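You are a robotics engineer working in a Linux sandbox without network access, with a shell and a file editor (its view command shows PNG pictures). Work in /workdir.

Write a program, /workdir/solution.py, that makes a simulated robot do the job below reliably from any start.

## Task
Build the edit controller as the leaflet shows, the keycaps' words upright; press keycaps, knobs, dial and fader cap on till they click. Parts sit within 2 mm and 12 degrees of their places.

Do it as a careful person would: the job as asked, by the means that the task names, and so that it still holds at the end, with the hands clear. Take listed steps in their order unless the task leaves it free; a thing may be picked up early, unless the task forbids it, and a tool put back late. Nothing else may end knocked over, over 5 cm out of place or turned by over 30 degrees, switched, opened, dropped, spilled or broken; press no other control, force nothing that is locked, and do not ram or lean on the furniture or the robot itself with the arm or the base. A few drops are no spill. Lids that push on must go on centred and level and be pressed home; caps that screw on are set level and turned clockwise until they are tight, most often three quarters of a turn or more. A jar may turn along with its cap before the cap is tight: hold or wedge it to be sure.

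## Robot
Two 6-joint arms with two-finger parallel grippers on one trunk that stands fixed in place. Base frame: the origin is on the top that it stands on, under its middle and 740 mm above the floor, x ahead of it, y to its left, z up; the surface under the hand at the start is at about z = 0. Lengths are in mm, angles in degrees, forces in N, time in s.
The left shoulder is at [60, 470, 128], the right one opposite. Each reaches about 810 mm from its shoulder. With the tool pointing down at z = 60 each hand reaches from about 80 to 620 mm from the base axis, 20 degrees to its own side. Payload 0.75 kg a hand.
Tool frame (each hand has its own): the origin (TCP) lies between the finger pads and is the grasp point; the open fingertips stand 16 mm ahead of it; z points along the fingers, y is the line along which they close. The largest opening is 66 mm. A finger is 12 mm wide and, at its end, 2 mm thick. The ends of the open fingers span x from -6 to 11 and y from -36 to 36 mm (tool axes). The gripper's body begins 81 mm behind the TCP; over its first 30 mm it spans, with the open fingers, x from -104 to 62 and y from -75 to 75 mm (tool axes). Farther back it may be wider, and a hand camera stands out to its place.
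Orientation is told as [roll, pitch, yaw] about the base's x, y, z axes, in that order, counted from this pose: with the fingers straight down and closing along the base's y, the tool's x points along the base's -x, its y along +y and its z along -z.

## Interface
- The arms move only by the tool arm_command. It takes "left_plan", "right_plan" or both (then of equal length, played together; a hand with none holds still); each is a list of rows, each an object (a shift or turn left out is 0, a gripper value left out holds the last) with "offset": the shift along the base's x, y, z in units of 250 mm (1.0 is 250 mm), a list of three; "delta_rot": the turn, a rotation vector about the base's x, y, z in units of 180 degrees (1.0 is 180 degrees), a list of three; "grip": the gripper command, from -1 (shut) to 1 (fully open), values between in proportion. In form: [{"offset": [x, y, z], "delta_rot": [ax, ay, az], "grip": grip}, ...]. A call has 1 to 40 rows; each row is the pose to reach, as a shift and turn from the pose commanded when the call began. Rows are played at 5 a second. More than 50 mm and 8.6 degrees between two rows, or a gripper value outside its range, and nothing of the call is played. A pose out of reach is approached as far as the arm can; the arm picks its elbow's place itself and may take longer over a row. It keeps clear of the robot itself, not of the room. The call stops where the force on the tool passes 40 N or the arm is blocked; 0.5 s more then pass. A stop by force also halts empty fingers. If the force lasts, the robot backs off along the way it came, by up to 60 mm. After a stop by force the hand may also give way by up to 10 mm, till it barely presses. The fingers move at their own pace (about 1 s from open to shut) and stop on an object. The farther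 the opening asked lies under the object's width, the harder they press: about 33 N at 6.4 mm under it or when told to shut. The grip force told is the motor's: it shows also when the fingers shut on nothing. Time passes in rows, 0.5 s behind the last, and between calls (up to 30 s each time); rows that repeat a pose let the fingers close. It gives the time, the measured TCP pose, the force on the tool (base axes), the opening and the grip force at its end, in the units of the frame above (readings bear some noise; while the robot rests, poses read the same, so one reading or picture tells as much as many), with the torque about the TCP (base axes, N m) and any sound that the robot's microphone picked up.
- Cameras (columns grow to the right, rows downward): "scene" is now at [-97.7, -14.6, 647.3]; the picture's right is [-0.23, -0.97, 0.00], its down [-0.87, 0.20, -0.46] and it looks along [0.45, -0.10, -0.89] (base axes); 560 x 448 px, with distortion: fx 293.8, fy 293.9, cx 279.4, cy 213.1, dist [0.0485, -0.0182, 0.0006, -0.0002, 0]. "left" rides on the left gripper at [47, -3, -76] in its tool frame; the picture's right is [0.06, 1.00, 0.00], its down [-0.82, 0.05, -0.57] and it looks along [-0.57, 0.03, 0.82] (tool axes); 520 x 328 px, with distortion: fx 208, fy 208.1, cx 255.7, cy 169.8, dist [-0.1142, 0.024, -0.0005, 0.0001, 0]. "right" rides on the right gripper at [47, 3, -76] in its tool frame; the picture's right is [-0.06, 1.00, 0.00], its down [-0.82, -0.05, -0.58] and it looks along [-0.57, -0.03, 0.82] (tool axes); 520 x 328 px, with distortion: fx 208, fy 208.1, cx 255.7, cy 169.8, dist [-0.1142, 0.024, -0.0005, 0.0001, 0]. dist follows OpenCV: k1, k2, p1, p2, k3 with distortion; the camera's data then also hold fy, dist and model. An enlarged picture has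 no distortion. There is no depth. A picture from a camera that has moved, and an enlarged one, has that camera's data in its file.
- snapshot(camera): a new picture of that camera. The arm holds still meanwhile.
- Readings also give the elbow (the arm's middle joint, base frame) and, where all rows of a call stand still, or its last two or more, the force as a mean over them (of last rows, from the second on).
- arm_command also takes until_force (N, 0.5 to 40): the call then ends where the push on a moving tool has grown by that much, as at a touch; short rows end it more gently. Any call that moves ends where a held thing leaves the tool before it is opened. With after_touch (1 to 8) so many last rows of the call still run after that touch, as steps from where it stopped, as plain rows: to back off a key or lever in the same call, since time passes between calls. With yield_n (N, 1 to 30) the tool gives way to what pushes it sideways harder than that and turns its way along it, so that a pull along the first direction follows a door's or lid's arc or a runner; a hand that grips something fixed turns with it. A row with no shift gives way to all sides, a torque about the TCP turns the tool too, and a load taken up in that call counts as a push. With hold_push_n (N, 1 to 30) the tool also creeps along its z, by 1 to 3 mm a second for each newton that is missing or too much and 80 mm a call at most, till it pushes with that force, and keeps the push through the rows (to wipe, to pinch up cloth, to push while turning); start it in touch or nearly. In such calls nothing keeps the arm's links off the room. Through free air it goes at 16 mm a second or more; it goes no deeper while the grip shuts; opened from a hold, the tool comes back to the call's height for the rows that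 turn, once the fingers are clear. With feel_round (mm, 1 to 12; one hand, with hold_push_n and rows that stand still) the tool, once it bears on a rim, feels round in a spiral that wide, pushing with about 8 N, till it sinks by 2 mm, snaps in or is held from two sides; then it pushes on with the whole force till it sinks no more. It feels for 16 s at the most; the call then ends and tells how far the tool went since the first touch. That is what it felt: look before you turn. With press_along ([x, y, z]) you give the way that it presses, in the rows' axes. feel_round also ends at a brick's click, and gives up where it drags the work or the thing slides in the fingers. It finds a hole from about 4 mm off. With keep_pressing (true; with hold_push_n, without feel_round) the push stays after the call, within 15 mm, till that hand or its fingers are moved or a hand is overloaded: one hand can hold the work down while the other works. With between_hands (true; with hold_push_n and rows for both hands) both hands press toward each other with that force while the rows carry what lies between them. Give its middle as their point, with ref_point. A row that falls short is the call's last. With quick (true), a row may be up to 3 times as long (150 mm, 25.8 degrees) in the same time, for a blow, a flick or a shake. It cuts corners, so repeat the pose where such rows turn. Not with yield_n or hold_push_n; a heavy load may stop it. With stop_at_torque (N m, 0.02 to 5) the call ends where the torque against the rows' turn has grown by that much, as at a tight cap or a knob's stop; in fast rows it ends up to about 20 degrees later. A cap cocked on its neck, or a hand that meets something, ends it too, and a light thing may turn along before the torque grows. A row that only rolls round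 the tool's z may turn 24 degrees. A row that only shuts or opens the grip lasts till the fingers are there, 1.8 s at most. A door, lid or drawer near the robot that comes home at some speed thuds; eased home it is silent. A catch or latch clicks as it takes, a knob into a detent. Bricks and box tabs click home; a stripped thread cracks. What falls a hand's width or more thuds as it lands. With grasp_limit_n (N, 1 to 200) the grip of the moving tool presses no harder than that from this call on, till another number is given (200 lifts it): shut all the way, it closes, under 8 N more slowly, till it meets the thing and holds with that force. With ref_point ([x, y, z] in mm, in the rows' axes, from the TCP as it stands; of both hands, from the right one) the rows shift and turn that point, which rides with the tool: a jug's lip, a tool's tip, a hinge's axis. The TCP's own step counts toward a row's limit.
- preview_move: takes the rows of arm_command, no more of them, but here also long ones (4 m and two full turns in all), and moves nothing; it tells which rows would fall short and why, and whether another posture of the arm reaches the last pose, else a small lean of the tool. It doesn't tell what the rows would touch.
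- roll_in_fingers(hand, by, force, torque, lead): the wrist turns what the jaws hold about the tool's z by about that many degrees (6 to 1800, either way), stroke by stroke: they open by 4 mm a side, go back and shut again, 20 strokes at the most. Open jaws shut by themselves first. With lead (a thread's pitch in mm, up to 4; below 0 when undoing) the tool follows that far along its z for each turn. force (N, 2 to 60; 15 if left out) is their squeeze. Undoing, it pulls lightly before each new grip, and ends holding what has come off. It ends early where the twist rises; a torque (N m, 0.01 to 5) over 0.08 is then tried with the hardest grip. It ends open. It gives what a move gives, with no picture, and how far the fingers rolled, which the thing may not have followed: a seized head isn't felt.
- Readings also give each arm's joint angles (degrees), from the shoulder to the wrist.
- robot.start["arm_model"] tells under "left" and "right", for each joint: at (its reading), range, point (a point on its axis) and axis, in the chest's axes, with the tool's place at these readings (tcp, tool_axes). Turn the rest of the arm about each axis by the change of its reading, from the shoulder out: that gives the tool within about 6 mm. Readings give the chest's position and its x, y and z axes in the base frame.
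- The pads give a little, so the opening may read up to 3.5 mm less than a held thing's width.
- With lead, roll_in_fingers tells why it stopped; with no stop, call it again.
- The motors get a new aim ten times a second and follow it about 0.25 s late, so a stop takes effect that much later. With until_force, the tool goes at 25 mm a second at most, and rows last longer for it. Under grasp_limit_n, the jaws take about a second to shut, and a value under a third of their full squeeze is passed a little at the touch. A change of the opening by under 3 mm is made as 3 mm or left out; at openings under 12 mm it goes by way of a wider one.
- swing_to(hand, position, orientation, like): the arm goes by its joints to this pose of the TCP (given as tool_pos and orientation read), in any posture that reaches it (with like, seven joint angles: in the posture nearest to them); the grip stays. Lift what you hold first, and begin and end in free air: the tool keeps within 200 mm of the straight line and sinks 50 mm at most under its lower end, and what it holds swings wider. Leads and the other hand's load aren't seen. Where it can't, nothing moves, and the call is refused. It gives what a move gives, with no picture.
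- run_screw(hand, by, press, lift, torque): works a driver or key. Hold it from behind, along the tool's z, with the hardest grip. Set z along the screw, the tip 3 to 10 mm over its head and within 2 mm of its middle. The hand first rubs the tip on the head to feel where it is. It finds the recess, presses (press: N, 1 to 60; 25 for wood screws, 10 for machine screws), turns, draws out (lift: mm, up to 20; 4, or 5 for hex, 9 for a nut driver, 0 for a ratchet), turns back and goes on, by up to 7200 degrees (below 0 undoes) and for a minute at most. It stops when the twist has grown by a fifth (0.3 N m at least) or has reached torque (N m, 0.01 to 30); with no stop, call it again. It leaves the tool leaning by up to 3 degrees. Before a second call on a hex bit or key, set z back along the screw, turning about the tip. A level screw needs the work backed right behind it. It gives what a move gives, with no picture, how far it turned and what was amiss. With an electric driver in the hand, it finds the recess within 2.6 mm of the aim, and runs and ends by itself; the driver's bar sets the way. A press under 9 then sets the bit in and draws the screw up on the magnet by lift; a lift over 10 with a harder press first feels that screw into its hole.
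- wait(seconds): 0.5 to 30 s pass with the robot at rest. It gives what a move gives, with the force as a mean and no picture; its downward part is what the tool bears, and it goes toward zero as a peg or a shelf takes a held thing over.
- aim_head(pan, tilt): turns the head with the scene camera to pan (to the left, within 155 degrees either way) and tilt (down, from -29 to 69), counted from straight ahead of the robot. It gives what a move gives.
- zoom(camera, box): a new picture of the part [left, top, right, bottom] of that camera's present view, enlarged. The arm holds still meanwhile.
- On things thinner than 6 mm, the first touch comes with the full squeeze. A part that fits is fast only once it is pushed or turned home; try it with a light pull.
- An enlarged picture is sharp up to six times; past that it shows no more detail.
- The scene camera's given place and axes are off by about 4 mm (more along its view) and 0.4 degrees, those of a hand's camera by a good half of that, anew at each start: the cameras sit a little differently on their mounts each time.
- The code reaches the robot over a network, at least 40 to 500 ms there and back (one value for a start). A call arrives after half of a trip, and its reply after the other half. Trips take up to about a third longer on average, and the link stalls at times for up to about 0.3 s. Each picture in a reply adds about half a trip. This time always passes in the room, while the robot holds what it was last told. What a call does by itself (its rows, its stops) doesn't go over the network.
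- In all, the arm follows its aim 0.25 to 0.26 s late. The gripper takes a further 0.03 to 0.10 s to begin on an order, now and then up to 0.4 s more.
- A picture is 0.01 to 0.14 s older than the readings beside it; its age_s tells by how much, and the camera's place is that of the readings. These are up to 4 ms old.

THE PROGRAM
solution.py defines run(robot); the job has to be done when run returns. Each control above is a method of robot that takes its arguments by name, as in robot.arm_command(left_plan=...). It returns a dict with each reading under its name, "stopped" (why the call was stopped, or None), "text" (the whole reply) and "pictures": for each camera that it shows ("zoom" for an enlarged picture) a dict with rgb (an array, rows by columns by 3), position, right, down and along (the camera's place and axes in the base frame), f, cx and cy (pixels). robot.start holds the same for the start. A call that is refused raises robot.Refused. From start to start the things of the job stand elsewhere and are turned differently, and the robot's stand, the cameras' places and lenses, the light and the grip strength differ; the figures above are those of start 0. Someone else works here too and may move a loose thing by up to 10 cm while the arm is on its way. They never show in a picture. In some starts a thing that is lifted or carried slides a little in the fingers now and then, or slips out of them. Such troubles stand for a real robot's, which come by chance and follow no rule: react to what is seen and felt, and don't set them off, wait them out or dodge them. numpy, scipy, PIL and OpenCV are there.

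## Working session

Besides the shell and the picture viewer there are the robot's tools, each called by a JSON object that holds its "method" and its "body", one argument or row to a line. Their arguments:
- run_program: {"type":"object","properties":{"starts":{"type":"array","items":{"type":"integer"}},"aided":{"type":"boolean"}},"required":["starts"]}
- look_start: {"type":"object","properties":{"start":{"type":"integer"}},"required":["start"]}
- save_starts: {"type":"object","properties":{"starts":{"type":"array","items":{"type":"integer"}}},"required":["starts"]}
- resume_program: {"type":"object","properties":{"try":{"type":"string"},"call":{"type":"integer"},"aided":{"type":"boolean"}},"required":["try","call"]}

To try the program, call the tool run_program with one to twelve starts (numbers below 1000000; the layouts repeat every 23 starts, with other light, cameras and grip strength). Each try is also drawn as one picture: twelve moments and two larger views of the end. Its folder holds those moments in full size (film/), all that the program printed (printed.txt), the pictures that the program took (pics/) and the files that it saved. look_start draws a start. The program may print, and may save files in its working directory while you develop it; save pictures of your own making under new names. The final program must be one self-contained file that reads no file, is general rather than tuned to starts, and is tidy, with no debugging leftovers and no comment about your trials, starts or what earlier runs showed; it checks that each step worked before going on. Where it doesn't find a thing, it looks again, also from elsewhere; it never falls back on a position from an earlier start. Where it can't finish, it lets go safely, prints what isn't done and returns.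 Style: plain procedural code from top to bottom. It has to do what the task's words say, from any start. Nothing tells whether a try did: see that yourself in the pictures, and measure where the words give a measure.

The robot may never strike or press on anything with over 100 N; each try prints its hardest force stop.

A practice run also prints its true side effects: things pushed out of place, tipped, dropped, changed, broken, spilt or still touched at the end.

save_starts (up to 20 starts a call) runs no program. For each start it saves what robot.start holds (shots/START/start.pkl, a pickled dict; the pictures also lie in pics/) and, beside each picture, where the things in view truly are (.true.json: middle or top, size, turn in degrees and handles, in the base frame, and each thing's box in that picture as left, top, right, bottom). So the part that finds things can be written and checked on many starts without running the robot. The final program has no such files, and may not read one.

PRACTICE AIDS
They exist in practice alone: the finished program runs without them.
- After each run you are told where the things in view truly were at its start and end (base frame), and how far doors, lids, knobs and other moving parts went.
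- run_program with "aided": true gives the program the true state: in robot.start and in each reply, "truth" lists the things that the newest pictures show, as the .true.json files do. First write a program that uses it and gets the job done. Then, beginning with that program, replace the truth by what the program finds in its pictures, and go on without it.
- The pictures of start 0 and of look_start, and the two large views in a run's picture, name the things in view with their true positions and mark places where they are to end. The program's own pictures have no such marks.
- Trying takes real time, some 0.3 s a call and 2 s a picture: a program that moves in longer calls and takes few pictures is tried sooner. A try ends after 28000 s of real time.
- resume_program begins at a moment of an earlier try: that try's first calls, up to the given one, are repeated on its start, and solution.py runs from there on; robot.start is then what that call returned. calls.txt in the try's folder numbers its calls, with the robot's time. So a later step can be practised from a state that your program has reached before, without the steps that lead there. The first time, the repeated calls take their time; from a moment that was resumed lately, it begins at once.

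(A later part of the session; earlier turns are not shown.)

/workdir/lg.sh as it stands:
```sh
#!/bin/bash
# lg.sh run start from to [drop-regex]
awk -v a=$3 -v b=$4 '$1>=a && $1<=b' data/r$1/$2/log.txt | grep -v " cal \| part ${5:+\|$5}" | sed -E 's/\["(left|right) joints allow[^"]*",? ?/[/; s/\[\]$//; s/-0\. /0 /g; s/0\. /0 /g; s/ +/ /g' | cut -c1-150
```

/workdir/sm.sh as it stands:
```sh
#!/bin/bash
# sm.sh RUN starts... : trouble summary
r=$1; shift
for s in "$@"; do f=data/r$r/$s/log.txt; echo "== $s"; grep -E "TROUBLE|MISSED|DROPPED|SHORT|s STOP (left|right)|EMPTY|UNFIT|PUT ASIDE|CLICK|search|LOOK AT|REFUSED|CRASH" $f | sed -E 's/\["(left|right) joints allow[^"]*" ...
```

{"method": "run_program", "body": {
  "starts": [72,73,75,77,78,79,81,83,86,87,89,90]
}}

```text
start 72: the program ran to its end; ended at 1265 s after 722 calls; force stops 0; side effects: none; picture: runs/022_start72/film.png
truly, at the start (base frame, mm): controller case middle [232.0, -69.0, 37.0], turned 97.0 degrees; key switch middle [265.0, 240.0, 28.0], turned 152.0 degrees; key switch middle [290.0, 109.0, 28.0], turned 0.0 degrees; key switch middle [148.0, 126.0, 9.0], turned 78.0 degrees; key switch middle [344.0, 212.0, 28.0], turned 80.0 degrees; key switch middle [191.0, 208.0, 28.0], turned -73.0 degrees; key switch middle [264.0, 148.0, 28.0], turned 140.0 degrees; shuttle ring middle [350.0, -250.0, 21.0], turned -90.0 degrees; keycap middle [273.0, -295.0, 22.0], turned -99.0 degrees; keycap middle [170.0, -270.0, 12.0], turned -152.0 degrees; keycap middle [259.0, -359.0, 22.0], turned 106.0 degrees; keycap middle [215.0, -355.0, 22.0], turned -104.0 degrees; keycap middle [273.0, -235.0, 22.0], turned -82.0 degrees; keycap middle [198.0, -308.0, 22.0], turned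 -159.0 degrees; jog dial middle [342.0, -340.0, 25.0], turned -90.0 degrees; encoder knob middle [329.0, 114.0, 24.0], turned 178.0 degrees
truly, at the end (base frame, mm): controller case middle [231.0, -69.0, 37.0], turned 97.0 degrees; key switch middle [209.0, -100.0, 47.0], turned -83.0 degrees; key switch middle [264.0, -129.0, 47.0], turned 97.0 degrees; key switch middle [269.0, -165.0, 47.0], turned -83.0 degrees; key switch middle [217.0, -171.0, 47.0], turned 97.0 degrees; key switch middle [213.0, -135.0, 47.0], turned -83.0 degrees; shuttle ring middle [244.0, 18.0, 48.0], turned -53.0 degrees; keycap middle [217.0, -171.0, 61.0], turned 97.0 degrees; keycap middle [213.0, -135.0, 61.0], turned 97.0 degrees; keycap middle [209.0, -100.0, 61.0], turned 97.0 degrees; keycap middle [269.0, -165.0, 61.0], turned 97.0 degrees; keycap middle [264.0, -129.0, 61.0], turned 97.0 degrees; keycap middle [260.0, -94.0, 61.0], turned 97.0 degrees; jog dial middle [243.0, 18.0, 58.0], turned -57.0 degrees; encoder knob middle [180.0, -10.0, 53.0], turned 153.0 degrees; encoder knob middle [175.0, 34.0, 53.0], turned 138.0 degrees
All parts are mounted.
709 1259s END 17

start 73: the program ran to its end; ended at 960 s after 624 calls; force stops 0; side effects: none; picture: runs/022_start73/film.png
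truly, at the start (base frame, mm): controller case middle [219.0, -38.0, 37.0], turned 126.0 degrees; key switch middle [228.0, 156.0, 28.0], turned -46.0 degrees; key switch middle [219.0, 220.0, 28.0], turned -128.0 degrees; key switch middle [215.0, 255.0, 28.0], turned -86.0 degrees; key switch middle [273.0, 135.0, 28.0], turned -75.0 degrees; key switch middle [131.0, 154.0, 9.0], turned 21.0 degrees; key switch middle [283.0, 227.0, 28.0], turned -134.0 degrees; shuttle ring middle [350.0, -250.0, 21.0], turned -90.0 degrees; keycap middle [243.0, -312.0, 22.0], turned 27.0 degrees; keycap middle [231.0, -219.0, 22.0], turned 168.0 degrees; keycap middle [273.0, -355.0, 22.0], turned -85.0 degrees; keycap middle [215.0, -355.0, 22.0], turned -104.0 degrees; keycap middle [273.0, -235.0, 22.0], turned -82.0 degrees; keycap middle [202.0, -263.0, 22.0], turned -139.0 degrees; jog dial middle [320.0, -350.0, 25.0], turned -171.0 degrees; encoder knob middle [282.0, 185.0, 24.0], turned -59.0 degrees
truly, at the end (base frame, mm): controller case middle [218.0, -38.0, 37.0], turned 125.0 degrees; key switch middle [234.0, -106.0, 47.0], turned -145.0 degrees; key switch middle [276.0, -75.0, 47.0], turned 125.0 degrees; key switch middle [297.0, -105.0, 47.0], turned -145.0 degrees; key switch middle [213.0, -76.0, 47.0], turned 35.0 degrees; key switch middle [256.0, -46.0, 47.0], turned -55.0 degrees; key switch middle [255.0, -135.0, 47.0], turned -145.0 degrees; shuttle ring middle [187.0, 43.0, 48.0], turned -28.0 degrees; keycap middle [255.0, -135.0, 61.0], turned 125.0 degrees; keycap middle [234.0, -106.0, 61.0], turned 125.0 degrees; keycap middle [213.0, -76.0, 61.0], turned 125.0 degrees; keycap middle [297.0, -105.0, 61.0], turned 125.0 degrees; keycap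 middle [276.0, -76.0, 61.0], turned 125.0 degrees; keycap middle [256.0, -46.0, 61.0], turned 125.0 degrees; jog dial middle [187.0, 44.0, 58.0], turned -114.0 degrees; encoder knob middle [145.0, -12.0, 53.0], turned -77.0 degrees
All parts are mounted.
611 958s END 17

start 75: the program ran to its end; ended at 855 s after 560 calls; force stops 0; side effects: none; picture: runs/022_start75/film.png
truly, at the start (base frame, mm): controller case middle [269.0, -62.0, 37.0], turned -74.0 degrees; key switch middle [231.0, 144.0, 28.0], turned -27.0 degrees; key switch middle [273.0, 223.0, 28.0], turned 166.0 degrees; key switch middle [227.0, 243.0, 28.0], turned 19.0 degrees; key switch middle [192.0, 126.0, 28.0], turned 32.0 degrees; key switch middle [161.0, 256.0, 9.0], turned -81.0 degrees; key switch middle [312.0, 255.0, 28.0], turned 118.0 degrees; shuttle ring middle [350.0, -250.0, 21.0], turned -90.0 degrees; keycap middle [260.0, -280.0, 22.0], turned -90.0 degrees; keycap middle [215.0, -235.0, 22.0], turned -78.0 degrees; keycap middle [273.0, -355.0, 22.0], turned -85.0 degrees; keycap middle [215.0, -355.0, 22.0], turned -104.0 degrees; keycap middle [273.0, -235.0, 22.0], turned -82.0 degrees; keycap middle [215.0, -295.0, 22.0], turned -94.0 degrees; jog dial middle [342.0, -340.0, 25.0], turned -90.0 degrees; encoder knob middle [316.0, 158.0, 24.0], turned 11.0 degrees
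truly, at the end (base frame, mm): controller case middle [269.0, -62.0, 37.0], turned -74.0 degrees; key switch middle [286.0, -28.0, 47.0], turned 106.0 degrees; key switch middle [276.0, 6.0, 47.0], turned 106.0 degrees; shuttle ring middle [271.0, -150.0, 48.0], turned -103.0 degrees; keycap middle [267.0, 41.0, 61.0], turned -74.0 degrees; keycap middle [276.0, 6.0, 61.0], turned -74.0 degrees; keycap middle [286.0, -28.0, 61.0], turned -74.0 degrees; keycap middle [216.0, 27.0, 61.0], turned -75.0 degrees; keycap middle [226.0, -8.0, 61.0], turned -74.0 degrees; keycap middle [236.0, -42.0, 61.0], turned -74.0 degrees; jog dial middle [271.0, -150.0, 58.0], turned -74.0 degrees; encoder knob middle [341.0, -154.0, 53.0], turned -29.0 degrees; encoder knob middle [329.0, -112.0, 53.0], turned 74.0 degrees; fader cap middle [281.0, -77.0, 52.0], turned 106.0 degrees; edit controller leaflet middle [576.0, -392.0, 133.0], turned -96.0 degrees
All parts are mounted.
547 852s END 17

start 77: the program ran to its end; ended at 826 s after 585 calls; force stops 0; side effects: none; picture: runs/022_start77/film.png
truly, at the start (base frame, mm): controller case middle [249.0, -67.0, 37.0], turned -90.0 degrees; key switch middle [280.0, 265.0, 28.0], turned 175.0 degrees; key switch middle [282.0, 199.0, 28.0], turned 133.0 degrees; key switch middle [206.0, 100.0, 28.0], turned 32.0 degrees; key switch middle [343.0, -130.0, 28.0], turned -176.0 degrees; key switch middle [313.0, 138.0, 28.0], turned 4.0 degrees; key switch middle [211.0, 194.0, 28.0], turned -138.0 degrees; shuttle ring middle [350.0, -250.0, 21.0], turned -90.0 degrees; keycap middle [282.0, -312.0, 22.0], turned -114.0 degrees; keycap middle [224.0, -359.0, 22.0], turned 3.0 degrees; keycap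 middle [273.0, -355.0, 22.0], turned -85.0 degrees; keycap middle [171.0, -348.0, 12.0], turned 86.0 degrees; keycap middle [273.0, -235.0, 22.0], turned -82.0 degrees; keycap middle [195.0, -311.0, 22.0], turned -169.0 degrees; jog dial middle [338.0, -356.0, 25.0], turned 26.0 degrees; encoder knob middle [349.0, 139.0, 24.0], turned -23.0 degrees
truly, at the end (base frame, mm): controller case middle [249.0, -67.0, 37.0], turned -90.0 degrees; shuttle ring middle [226.0, -152.0, 48.0], turned -89.0 degrees; keycap middle [275.0, 33.0, 61.0], turned -90.0 degrees; keycap middle [275.0, -3.0, 61.0], turned -90.0 degrees; keycap middle [275.0, -38.0, 61.0], turned -90.0 degrees; keycap middle [223.0, 33.0, 61.0], turned -90.0 degrees; keycap middle [223.0, -3.0, 61.0], turned -90.0 degrees; keycap middle [223.0, -39.0, 61.0], turned -90.0 degrees; jog dial middle [226.0, -152.0, 58.0], turned 51.0 degrees; encoder knob middle [292.0, -131.0, 53.0], turned -84.0 degrees; encoder knob middle [292.0, -175.0, 53.0], turned -144.0 degrees; fader cap middle [257.0, -85.0, 52.0], turned -91.0 degrees; edit controller leaflet middle [530.0, -410.0, 133.0], turned -90.0 degrees
All parts are mounted.
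572 824s END 17

start 78: the program ran to its end; ended at 1206 s after 658 calls; force stops 0; side effects: none; picture: runs/022_start78/film.png
truly, at the start (base frame, mm): controller case middle [228.0, -61.0, 37.0], turned 46.0 degrees; key switch middle [215.0, 135.0, 28.0], turned -83.0 degrees; key switch middle [212.0, 174.0, 28.0], turned 52.0 degrees; key switch middle [237.0, 232.0, 28.0], turned -165.0 degrees; key switch middle [149.0, 222.0, 9.0], turned -101.0 degrees; key switch middle [252.0, 124.0, 28.0], turned 84.0 degrees; key switch middle [273.0, 255.0, 28.0], turned -80.0 degrees; shuttle ring middle [350.0, -250.0, 21.0], turned -90.0 degrees; keycap middle [273.0, -295.0, 22.0], turned -99.0 degrees; keycap middle [215.0, -235.0, 22.0], turned -78.0 degrees; keycap middle [296.0, -348.0, 22.0], turned -3.0 degrees; keycap middle [226.0, -351.0, 22.0], turned -55.0 degrees; keycap middle [273.0, -235.0, 22.0], turned -82.0 degrees; keycap middle [215.0, -295.0, 22.0], turned -94.0 degrees; jog dial middle [350.0, -369.0, 25.0], turned 111.0 degrees; encoder knob middle [310.0, 126.0, 24.0], turned 15.0 degrees
truly, at the end (base frame, mm): controller case middle [227.0, -63.0, 37.0], turned 46.0 degrees; key switch middle [164.0, -92.0, 47.0], turned -44.0 degrees; key switch middle [189.0, -66.0, 47.0], turned 47.0 degrees; key switch middle [176.0, -153.0, 47.0], turned -44.0 degrees; shuttle ring middle [301.0, -17.0, 48.0], turned -74.0 degrees; keycap middle [139.0, -118.0, 61.0], turned 46.0 degrees; keycap middle [164.0, -92.0, 61.0], turned 46.0 degrees; keycap middle [189.0, -66.0, 61.0], turned 47.0 degrees; keycap middle [176.0, -153.0, 61.0], turned 46.0 degrees; keycap middle [201.0, -128.0, 61.0], turned 46.0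 degrees; keycap middle [226.0, -102.0, 61.0], turned 46.0 degrees; jog dial middle [301.0, -17.0, 58.0], turned 127.0 degrees; encoder knob middle [239.0, 13.0, 53.0], turned 2.0 degrees; encoder knob middle [269.0, 45.0, 53.0], turned 42.0 degrees; fader cap middle [233.0, -45.0, 52.0], turned 46.0 degrees; edit controller leaflet middle [541.0, -407.0, 133.0], turned -100.0 degrees
All parts are mounted.
645 1199s END 17

start 79: the program ran to its end; ended at 1222 s after 690 calls; force stops 0; side effects: none; picture: runs/022_start79/film.png
truly, at the start (base frame, mm): controller case middle [275.0, -50.0, 37.0], turned -90.0 degrees; key switch middle [241.0, 180.0, 28.0], turned 42.0 degrees; key switch middle [153.0, 60.0, 9.0], turned 126.0 degrees; key switch middle [215.0, 255.0, 28.0], turned -86.0 degrees; key switch middle [148.0, 202.0, 9.0], turned -93.0 degrees; key switch middle [281.0, 206.0, 28.0], turned -52.0 degrees; key switch middle [273.0, 255.0, 28.0], turned -80.0 degrees; shuttle ring middle [342.0, -243.0, 21.0], turned 28.0 degrees; keycap middle [273.0, -295.0, 22.0], turned -99.0 degrees; keycap middle [169.0, -221.0, 7.0], turned -85.0 degrees; keycap middle [273.0, -355.0, 22.0], turned -85.0 degrees; keycap middle [213.0, -343.0, 22.0], turned 22.0 degrees; keycap middle [273.0, -235.0, 22.0], turned -82.0 degrees; keycap middle [159.0, -261.0, 7.0], turned -9.0 degrees; jog dial middle [342.0, -340.0, 25.0], turned -90.0 degrees; encoder knob middle [335.0, 135.0, 24.0], turned -90.0 degrees
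truly, at the end (base frame, mm): controller case middle [275.0, -50.0, 37.0], turned -90.0 degrees; key switch middle [301.0, 50.0, 47.0], turned 0.0 degrees; key switch middle [301.0, 14.0, 47.0], turned -90.0 degrees; key switch middle [249.0, 50.0, 47.0], turned 0.0 degrees; key switch middle [301.0, -22.0, 47.0], turned -180.0 degrees; shuttle ring middle [252.0, -135.0, 48.0], turned 26.0 degrees; keycap middle [301.0, 50.0, 61.0], turned -90.0 degrees; keycap middle [301.0, 14.0, 61.0], turned -90.0 degrees; keycap middle [301.0, -22.0, 61.0], turned -90.0 degrees; keycap middle [249.0, 50.0, 61.0], turned -90.0 degrees; keycap middle [249.0, 14.0, 61.0], turned -90.0 degrees; keycap middle [249.0, -22.0, 61.0], turned -90.0 degrees; jog dial middle [253.0, -135.0, 58.0], turned -65.0 degrees; encoder knob middle [319.0, -114.0, 53.0], turned -141.0 degrees; encoder knob middle [319.0, -158.0, 53.0], turned 36.0 degrees; fader cap middle [283.0, -68.0, 52.0], turned -90.0 degrees
All parts are mounted.
677 1216s END 17

start 81: the program ran to its end; ended at 948 s after 607 calls; force stops 0; side effects: none; picture: runs/022_start81/film.png
truly, at the start (base frame, mm): controller case middle [275.0, -50.0, 37.0], turned -90.0 degrees; key switch middle [156.0, 174.0, 9.0], turned 179.0 degrees; key switch middle [215.0, 195.0, 28.0], turned -102.0 degrees; key switch middle [226.0, 268.0, 28.0], turned -70.0 degrees; key switch middle [226.0, 156.0, 28.0], turned -117.0 degrees; key switch middle [293.0, 184.0, 28.0], turned 74.0 degrees; key switch middle [158.0, -46.0, 9.0], turned -102.0 degrees; shuttle ring middle [334.0, -260.0, 21.0], turned 179.0 degrees; keycap middle [294.0, -319.0, 22.0], turned 28.0 degrees; keycap middle [226.0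, -215.0, 22.0], turned 7.0 degrees; keycap middle [293.0, -367.0, 22.0], turned -58.0 degrees; keycap middle [194.0, -338.0, 22.0], turned -165.0 degrees; keycap middle [273.0, -235.0, 22.0], turned -82.0 degrees; keycap middle [215.0, -295.0, 22.0], turned -94.0 degrees; jog dial middle [342.0, -340.0, 25.0], turned -90.0 degrees; encoder knob middle [270.0, 143.0, 24.0], turned -118.0 degrees
truly, at the end (base frame, mm): controller case middle [275.0, -50.0, 37.0], turned -90.0 degrees; key switch middle [301.0, 50.0, 47.0], turned 0.0 degrees; shuttle ring middle [252.0, -135.0, 48.0], turned -179.0 degrees; keycap middle [301.0, 50.0, 61.0], turned -90.0 degrees; keycap middle [301.0, 14.0, 61.0], turned -90.0 degrees; keycap middle [301.0, -22.0, 61.0], turned -90.0 degrees; keycap middle [249.0, 50.0, 61.0], turned -90.0 degrees; keycap middle [249.0, 14.0, 61.0], turned -90.0 degrees; keycap middle [249.0, -22.0, 61.0], turned -90.0 degrees; jog dial middle [253.0, -135.0, 58.0], turned -95.0 degrees; encoder knob middle [319.0, -114.0, 53.0], turned -176.0 degrees; encoder knob middle [319.0, -158.0, 53.0], turned 120.0 degrees; fader cap middle [283.0, -68.0, 52.0], turned -90.0 degrees; edit controller leaflet middle [563.0, -388.0, 133.0], turned -89.0 degrees
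All parts are mounted.
594 944s END 17

start 83: the program ran to its end; ended at 834 s after 531 calls; force stops 0; side effects: none; picture: runs/022_start83/film.png
truly, at the start (base frame, mm): controller case middle [179.0, -58.0, 32.0], turned -93.0 degrees; key switch middle [150.0, 133.0, 9.0], turned 93.0 degrees; key switch middle [218.0, 176.0, 28.0], turned -29.0 degrees; key switch middle [245.0, 257.0, 28.0], turned -77.0 degrees; key switch middle [342.0, -111.0, 28.0], turned -75.0 degrees; key switch middle [262.0, 200.0, 28.0], turned 138.0 degrees; key switch middle [302.0, 245.0, 28.0], turned -153.0 degrees; shuttle ring middle [350.0, -250.0, 21.0], turned -90.0 degrees; keycap middle [332.0, -162.0, 22.0], turned -164.0 degrees; keycap middle [306.0, -47.0, 22.0], turned 104.0 degrees; keycap middle [217.0, -241.0, 22.0], turned 94.0 degrees; keycap middle [280.0, -300.0, 22.0], turned -136.0 degrees; keycap middle [273.0, -235.0, 22.0], turned -82.0 degrees; keycap middle [192.0, -327.0, 22.0], turned -13.0 degrees; jog dial middle [342.0, -340.0, 25.0], turned -90.0 degrees; encoder knob middle [318.0, 112.0, 24.0], turned 139.0 degrees
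truly, at the end (base frame, mm): controller case middle [176.0, -58.0, 31.0], turned -92.0 degrees; key switch middle [152.0, 43.0, 38.0], turned -92.0 degrees; key switch middle [201.0, -31.0, 46.0], turned -92.0 degrees; key switch middle [202.0, 5.0, 46.0], turned 88.0 degrees; key switch middle [203.0, 41.0, 47.0], turned 178.0 degrees; shuttle ring middle [149.0, -143.0, 39.0], turned -62.0 degrees; keycap middle [201.0, 41.0, 60.0], turned -92.0 degrees; keycap middle [200.0, 5.0, 60.0], turned -92.0 degrees; keycap middle [198.0, -31.0, 60.0], turned -92.0 degrees; keycap middle [150.0, 43.0, 52.0], turned -92.0 degrees; keycap middle [148.0, 7.0, 52.0], turned -92.0 degrees; keycap middle [147.0, -29.0, 52.0], turned -92.0 degrees; jog dial middle [148.0, -142.0, 49.0], turned -33.0 degrees; encoder knob middle [213.0, -167.0, 54.0], turned -164.0 degrees; encoder knob middle [214.0, -124.0, 54.0], turned 88.0 degrees; fader cap middle [181.0, -76.0, 48.0], turned -93.0 degrees
All parts are mounted.
518 830s END 17

start 86: the program ran to its end; ended at 1248 s after 684 calls; force stops 0; side effects: none; picture: runs/022_start86/film.png
truly, at the start (base frame, mm): controller case middle [244.0, -32.0, 37.0], turned 147.0 degrees; key switch middle [219.0, 158.0, 28.0], turned -108.0 degrees; key switch middle [156.0, 196.0, 9.0], turned 79.0 degrees; key switch middle [216.0, 216.0, 28.0], turned 91.0 degrees; key switch middle [273.0, 135.0, 28.0], turned -75.0 degrees; key switch middle [273.0, 195.0, 28.0], turned -96.0 degrees; key switch middle [234.0, 258.0, 28.0], turned -164.0 degrees; shuttle ring middle [350.0, -250.0, 21.0], turned -90.0 degrees; keycap middle [275.0, -274.0, 22.0], turned 84.0 degrees; keycap middle [196.0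, -244.0, 22.0], turned -110.0 degrees; keycap middle [285.0, -360.0, 22.0], turned -165.0 degrees; keycap middle [241.0, -332.0, 22.0], turned 150.0 degrees; keycap middle [332.0, -190.0, 22.0], turned -55.0 degrees; keycap middle [214.0, -195.0, 22.0], turned -118.0 degrees; jog dial middle [349.0, -312.0, 25.0], turned 87.0 degrees; encoder knob middle [324.0, 129.0, 24.0], turned 85.0 degrees
truly, at the end (base frame, mm): controller case middle [242.0, -33.0, 37.0], turned 146.0 degrees; key switch middle [338.0, -67.0, 50.0], turned 146.0 degrees; key switch middle [250.0, -70.0, 47.0], turned 56.0 degrees; key switch middle [310.0, -110.0, 48.0], turned -124.0 degrees; key switch middle [309.0, -47.0, 49.0], turned -124.0 degrees; key switch middle [280.0, -91.0, 47.0], turned 146.0 degrees; shuttle ring middle [182.0, 32.0, 47.0], turned -61.0 degrees; keycap middle [309.0, -111.0, 62.0], turned 146.0 degrees; keycap middle [279.0, -91.0, 62.0], turned 146.0 degrees; keycap middle [249.0, -71.0, 61.0], turned 145.0 degrees; keycap middle [338.0, -67.0, 64.0], turned 146.0 degrees; keycap middle [308.0, -47.0, 64.0], turned 146.0 degrees; keycap middle [278.0, -28.0, 63.0], turned 146.0 degrees; jog dial middle [182.0, 32.0, 57.0], turned 116.0 degrees; encoder knob middle [127.0, -10.0, 49.0], turned 52.0 degrees; encoder knob middle [164.0, -34.0, 50.0], turned -164.0 degrees
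All parts are mounted.
671 1239s END 17

start 87: the program ran to its end; ended at 951 s after 623 calls; force stops 0; side effects: none; picture: runs/022_start87/film.png
truly, at the start (base frame, mm): controller case middle [200.0, -57.0, 34.0], turned -132.0 degrees; key switch middle [225.0, 159.0, 28.0], turned -98.0 degrees; key switch middle [226.0, 127.0, 28.0], turned 95.0 degrees; key switch middle [166.0, 121.0, 9.0], turned -112.0 degrees; key switch middle [273.0, 135.0, 28.0], turned -75.0 degrees; key switch middle [324.0, 143.0, 28.0], turned -66.0 degrees; key switch middle [286.0, 247.0, 28.0], turned -96.0 degrees; shuttle ring middle [350.0, -250.0, 21.0], turned -90.0 degrees; keycap middle [273.0, -295.0, 22.0], turned -99.0 degrees; keycap middle [215.0, -235.0, 22.0], turned -78.0 degrees; keycap middle [273.0, -355.0, 22.0], turned -85.0 degrees; keycap middle [169.0, -353.0, 12.0], turned -100.0 degrees; keycap middle [273.0, -235.0, 22.0], turned -82.0 degrees; keycap middle [215.0, -295.0, 22.0], turned -94.0 degrees; jog dial middle [345.0, -366.0, 25.0], turned 135.0 degrees; encoder knob middle [199.0, 198.0, 24.0], turned 131.0 degrees
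truly, at the end (base frame, mm): controller case middle [197.0, -58.0, 34.0], turned -131.0 degrees; key switch middle [281.0, 0.0, 53.0], turned -42.0 degrees; key switch middle [218.0, 7.0, 47.0], turned -42.0 degrees; key switch middle [242.0, 34.0, 49.0], turned -131.0 degrees; shuttle ring middle [123.0, -108.0, 39.0], turned -68.0 degrees; keycap middle [279.0, 0.0, 67.0], turned -131.0 degrees; keycap middle [256.0, -27.0, 65.0], turned -131.0 degrees; keycap middle [232.0, -54.0, 62.0], turned -131.0 degrees; keycap middle [241.0, 34.0, 63.0], turned -131.0 degrees; keycap middle [217.0, 7.0, 61.0], turned -131.0 degrees; keycap middle [193.0, -20.0, 59.0], turned -131.0 degrees; jog dial middle [122.0, -107.0, 49.0], turned -177.0 degrees; encoder knob middle [186.0, -135.0, 49.0], turned 98.0 degrees; encoder knob middle [157.0, -168.0, 47.0], turned -129.0 degrees; fader cap middle [190.0, -77.0, 49.0], turned 48.0 degrees; edit controller leaflet middle [562.0, -397.0, 133.0], turned -82.0 degrees
All parts are mounted.
610 948s END 17

start 89: the program ran to its end; ended at 1077 s after 698 calls; force stops 0; side effects: none; picture: runs/022_start89/film.png
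truly, at the start (base frame, mm): controller case middle [228.0, -56.0, 37.0], turned 138.0 degrees; key switch middle [245.0, 115.0, 28.0], turned 18.0 degrees; key switch middle [262.0, 243.0, 28.0], turned -23.0 degrees; key switch middle [212.0, 104.0, 28.0], turned 87.0 degrees; key switch middle [141.0, 147.0, 9.0], turned -116.0 degrees; key switch middle [235.0, 170.0, 28.0], turned -76.0 degrees; key switch middle [274.0, 153.0, 28.0], turned -71.0 degrees; shuttle ring middle [350.0, -250.0, 21.0], turned -90.0 degrees; keycap middle [273.0, -295.0, 22.0], turned -99.0 degrees; keycap middle [195.0, -231.0, 22.0], turned 48.0 degrees; keycap middle [273.0, -355.0, 22.0], turned -85.0 degrees; keycap middle [197.0, -351.0, 22.0], turned 72.0 degrees; keycap middle [290.0, -227.0, 22.0], turned 120.0 degrees; keycap middle [215.0, -295.0, 22.0], turned -94.0 degrees; jog dial middle [346.0, -361.0, 25.0], turned 174.0 degrees; encoder knob middle [321.0, 158.0, 24.0], turned -28.0 degrees
truly, at the end (base frame, mm): controller case middle [225.0, -58.0, 36.0], turned 138.0 degrees; key switch middle [254.0, -120.0, 48.0], turned 48.0 degrees; key switch middle [315.0, -105.0, 51.0], turned -42.0 degrees; key switch middle [289.0, -82.0, 50.0], turned 48.0 degrees; key switch middle [227.0, -96.0, 46.0], turned -42.0 degrees; key switch middle [281.0, -144.0, 49.0], turned 48.0 degrees; shuttle ring middle [175.0, 15.0, 47.0], turned -78.0 degrees; keycap middle [280.0, -145.0, 63.0], turned 138.0 degrees; keycap middle [253.0, -121.0, 62.0], turned 138.0 degrees; keycap middle [227.0, -96.0, 61.0], turned 138.0 degrees; keycap middle [315.0, -106.0, 65.0], turned 138.0 degrees; keycap middle [288.0, -82.0, 64.0], turned 138.0 degrees; keycap middle [261.0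, -58.0, 63.0], turned 138.0 degrees; jog dial middle [175.0, 15.0, 57.0], turned -168.0 degrees; encoder knob middle [147.0, -48.0, 49.0], turned -75.0 degrees; encoder knob middle [114.0, -19.0, 48.0], turned 15.0 degrees
All parts are mounted.
Pressed, but no click was heard: knob
685 1075s END 17

start 90: the program ran to its end; ended at 748 s after 529 calls; force stops 0; side effects: none; picture: runs/022_start90/film.png
truly, at the start (base frame, mm): controller case middle [266.0, 19.0, 35.0], turned -179.0 degrees; key switch middle [175.0, 239.0, 13.0], turned 163.0 degrees; key switch middle [212.0, 170.0, 28.0], turned 95.0 degrees; key switch middle [215.0, 255.0, 28.0], turned -86.0 degrees; key switch middle [273.0, 135.0, 28.0], turned -75.0 degrees; key switch middle [341.0, 158.0, 28.0], turned -104.0 degrees; key switch middle [286.0, 173.0, 28.0], turned 161.0 degrees; shuttle ring middle [350.0, -250.0, 21.0], turned -90.0 degrees; keycap middle [242.0, -299.0, 22.0], turned 19.0 degrees; keycap middle [172.0, -221.0, 12.0], turned -2.0 degrees; keycap middle [340.0, -134.0, 22.0], turned -87.0 degrees; keycap middle [165.0, -157.0, 12.0], turned -78.0 degrees; keycap middle [246.0, -81.0, 22.0], turned -58.0 degrees; keycap middle [267.0, -209.0, 22.0], turned 147.0 degrees; jog dial middle [338.0, -358.0, 25.0], turned -14.0 degrees; encoder knob middle [316.0, -177.0, 24.0], turned 82.0 degrees
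truly, at the end (base frame, mm): controller case middle [264.0, 20.0, 35.0], turned -180.0 degrees; key switch middle [364.0, -6.0, 47.0], turned -180.0 degrees; key switch middle [292.0, 46.0, 46.0], turned -90.0 degrees; key switch middle [328.0, -6.0, 46.0], turned -90.0 degrees; key switch middle [292.0, -6.0, 46.0], turned -180.0 degrees; shuttle ring middle [179.0, 40.0, 45.0], turned -61.0 degrees; keycap middle [364.0, -6.0, 61.0], turned -180.0 degrees; keycap middle [328.0, -6.0, 60.0], turned -180.0 degrees; keycap middle [292.0, -6.0, 60.0], turned -180.0 degrees; keycap middle [364.0, 47.0, 61.0], turned -179.0 degrees; keycap middle [328.0, 46.0, 60.0], turned -179.0 degrees; keycap middle [292.0, 46.0, 60.0], turned -180.0 degrees; jog dial middle [179.0, 41.0, 55.0], turned 48.0 degrees; encoder knob middle [156.0, -25.0, 49.0], turned 116.0 degrees; encoder knob middle [200.0, -25.0, 50.0], turned -122.0 degrees; fader cap middle [246.0, 12.0, 50.0], turned -180.0 degrees
All parts are mounted.
516 747s END 17
```

```bash
cd /workdir; mkdir -p data/r22; for s in 72 73 75 77 78 79 81 83 86 87 89 90; do cp -r runs/022_start$s data/r22/$s; done; ./sm.sh 22 72 73 75 77 78 79 81 83 86 87 89 90; grep -n "NO CLICK" data/r22/89/log.txt
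```

```text
== 72
154 270s MISSED ; tries: 010101010120101012301010101001201001 | hold 0.55 0.64 0.66 | case 0.62 0.70 0.73 | see 0.01 0.70 0.73 | after 0.72 0.72 | cal 7 8 | clicks 10
== 73
104 162s MISSED ; tries: 00010000101010101010000101 | hold 0.53 0.54 0.57 | case 0.63 0.66 0.68 | see 0.07 0.66 0.68 | after 0.71 0.71 | cal 8 8 | clicks 10
== 75
 tries: 0010000010101012010100000 | hold 0.58 0.67 0.68 | case 0.66 0.67 0.68 | see 0.67 0.67 0.68 | after 0.66 0.68 | cal 7 8 | clicks 10
== 77
 tries: 010101201001000100000000 | hold 0.56 0.58 0.60 | case 0.64 0.69 0.71 | see 0.58 0.64 0.64 | after 0.57 0.58 | cal 7 8 | clicks 10
== 78
144 263s MISSED ;275 525s MISSED ; tries: 00000120012001010010000101 | hold 0.58 0.58 0.62 | case 0.73 0.75 0.76 | see 0.10 0.61 0.69 | after 0.69 0.69 | cal 7 8 | clicks 10
== 79
67 124s MISSED ; tries: 010101001010100001001001001 | hold 0.55 0.59 0.64 | case 0.74 0.74 0.74 | see 0.01 0.64 0.65 | after 0.61 0.62 | cal 7 7 | clicks 10
== 81
321 524s MISSED ; tries: 0010000000010001001010 | hold 0.56 0.58 0.68 | case 0.70 0.76 0.78 | see 0.00 0.67 0.68 | after 0.68 0.69 | cal 7 7 | clicks 10
== 83
 tries: 010010100000001000000 | hold 0.52 0.64 0.66 | case 0.71 0.73 0.73 | see 0.61 0.67 0.68 | after 0.67 0.69 | cal 8 8 | clicks 10
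== 86
 tries: 01010101010101000100010123456789100101012 | hold 0.56 0.57 0.59 | case 0.69 0.72 0.74 | see 0.58 0.71 0.72 | after 0.71 0.72 | cal 8 8 | clicks 10
== 87
 tries: 010100000012000010101230123001 | hold 0.55 0.56 0.57 | case 0.70 0.70 0.71 | see 0.65 0.65 0.66 | after 0.64 0.66 | cal 8 8 | clicks 10
== 89
176 269s MISSED ;625 968s NO CLICK knob; tries: 0120100100010000010010101230 | hold 0.55 0.57 0.57 | case 0.71 0.72 0.72 | see 0.69 0.71 0.73 | after 0.65 0.70 | cal 7 8 | clicks 9
== 90
 tries: 01001000000000100000 | hold 0.54 0.59 0.63 | case 0.68 0.74 0.75 | see 0.68 0.69 0.70 | after 0.69 0.70 | cal 8 8 | clicks 10
448:625 968s NO CLICK knob
```

```bash
cd /workdir; ./lg.sh 22 89 560 630 "CREEP\|still\|faces\|closed\|shut"; echo; grep -n "set on" data/r22/86/log.txt | sed -n 24,38p | cut -c1-130; grep -h "SOUND" -A1 data/r2[012]/*/log.txt | grep press | awk '{print $4}' | sort -n | uniq -c | tr '\n' ' '
```

```text
562 875s press 10 [-0.1 -0.6 -0.9] [-0.5 -2.3 12.4] 
563 876s press 14 [2.4 1.7 -3.8] [-1.3 -3.1 12.8] 
564 878s press 18 [3.8 2.4 -5. ] [-1.3 -2.7 20.4] 
565 879s SOUND ['heard: snap'] ['heard']
565 879s press 22 [3.4 2.1 -5.7] [0.4 -7.7 26. ] ['heard: snap']
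567 882s MOVE knob left 0.74 [311.4 190.1 34.9] 0.00 36.50 [310 190 15.]
569 885s see knob 0.80 [0 0.5 0 1.5 0.8 1.2]
575 897s set down [1.4 -1.7 1.7] [-0.1 0.9 1.1]
579 902s see knob 0.82 [-4. 0.7 -0.6 0.2 0 2. ]
579 902s MOVE knob left 0.18 [310.7 187.1 36.9] 0.00 36.50 None
581 904s see knob 0.74 [0.1 0 -1.3 -0.3 -0.1 -0.6]
587 913s hold knob 0.68 [0.1 0 -1.2 0 0.2 0 ]
588 913s case 0.90 [0.5 0.4 0.1 -0.1 0 0 ]
590 917s case 0.92 [-0.1 0.2 0.8 -0.2 0.1 0 ]
590 917s set on knob 0 [0.3 -1.7 9.6] [0.4 -1.8 10 -0.2 -0.8 -0.2] [-1.4 -1.6 8. ]
592 919s hold knob 0.69 [0.1 0 -0.1 0 0.1 0 ]
593 919s case 0.92 [-0.2 0 0.7 0.1 0 -0.1]
595 924s case 0.93 [-0.1 0 -0.5 -0.2 -0.1 -0.1]
595 924s set on knob 1 [-0.2 0 5.3] [-0.2 0.1 4.8 -0.1 -0.4 -0.3] [-1.2 0.5 1.7]
600 930s case 0.89 [-0.1 0.2 0 -0.2 0.2 -0.1]
601 930s after knob 0.65 [0 -0.1 1.6 0.4 0.3 0.6]
604 937s press 10 [2. -0.5 -2.4] [-0.9 -3.2 6.8] 
605 938s press 14 [4.4 1.4 -7.7] [-1.7 -4.4 10.7] 
606 939s press 18 [4.9 1.6 -8.2] [-1.4 0.7 17.7] 
607 940s press 22 [5.4 2. -8.8] [-0.3 -6.8 24.8] 
608 942s press 26 [5.4 2. -8.8] [-1.4 -4.5 30.9] 
609 943s press 28 [5.4 2.1 -8.8] [-1.4 -4.1 32.2] 
610 944s press 30 [5.4 2.1 -8.8] [-0.7 -3.2 33.9] 
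611 945s press 32 [5.4 2.1 -8.8] [-0.2 -6.2 38.4] 
616 956s press 10 [1.6 0.3 -2.1] [-0.6 -3.3 7.5] 
617 957s press 14 [4.1 1.9 -7.8] [-1.8 -2.9 9.7] 
618 958s press 18 [4.3 2.1 -8.1] [-1.3 -0.5 17.6] 
619 959s press 22 [4.8 2.5 -8.8] [-1.4 -3.9 24.9] 
620 960s press 26 [4.7 2.5 -8.8] [-0.9 -3.9 30.3] 
621 962s press 28 [4.8 2.5 -8.8] [-1.3 -4.2 32.8] 
622 963s press 30 [4.8 2.5 -8.8] [-1.8 -3.2 33. ] 
623 964s press 32 [4.8 2.5 -8.8] [-1.3 -7.1 38.4] 
625 968s NO CLICK knob

385:521 969s set on knob 1 [0. 0.8 8.1] [-0.7 -0.8 5.4 -0.3 -0.3 -0.3] [-0.8 -0.4 3.6]
391:526 978s set on knob 2 [0.1 0.5 7.7] [-0.8 -1.1 4.6 -0.2 -0.1 -0.2] [-1. -3.5 3.3]
397:531 986s set on knob 3 [2.8 2.8 9.5] [1.8 1.5 6.7 0. -0.5 -0.2] [1.3 -3.7 8.4]
403:536 995s set on knob 4 [-0.4 0.3 7.9] [-1.4 -0.8 4.9 -0. -0.3 -0.1] [0.3 -2.9 3.6]
409:541 1003s set on knob 5 [0.1 0.2 7.3] [-0.8 -1.  3.6 0.1 -0.1 -0.1] [-0.3 0.4 2.6]
415:546 1012s set on knob 6 [-0.  0.2 7.3] [-0.8 -1.2 4.2 -0.1 -0.4 -0.2] [1.1 -3.9 4.2]
420:551 1021s set on knob 7 [-0.5 0.5 8. ] [-1.3 -1.  5.3 0.1 -0.3 -0.1] [-0.3 1.8 3.3]
426:556 1029s set on knob 8 [1.3 -1.7 9.6] [0.8 -2.7 6.6 -0.1 -0.4 -0.2] [1.1 -4.4 8.6]
432:561 1038s set on knob 9 [-1.3 1.1 9.3] [-2. -0.4 6.2 -0.1 -0.4 -0.2] [-0.1 -5.  8.7]
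437:566 1047s set on knob 10 [-0. -0.4 4.8] [-0.5 -1.6 3.4 0.1 -0.1 -0.2] [0.4 -0.5 1.5]
454:589 1089s set on knob 0 [1.1 1.3 9.6] [1.1 1.1 9.3 -0.3 -0.6 -0.2] [-0.2 -1.1 9.2]
460:595 1099s set on knob 1 [-0.1 -0.  3.8] [-0.1 0.1 3.5 -0.6 -0.7 -0.4] [0.3 -6.6 4. ]
479:623 1152s set on shuttle ring 0 [1.6 -3.4 3.7] [0.8 -3.3 3.4 0.2 -0.3 -0.4] [-0.1 2.4 10.2]
485:629 1162s set on shuttle ring 1 [-0.4 -0.2 1. ] [-0.6 0.2 0.8 0.5 -0.1 -0.1] [-0.4 2.4 2.8]
499:646 1193s set on jog dial 0 [1.3 -1.2 10. ] [0.8 -2. 10.3 0.5 -0.2 -0.2] [0.4 0.9 12.3]
     12 10      59 14      74 18     117 22      49 26       6 30 
```

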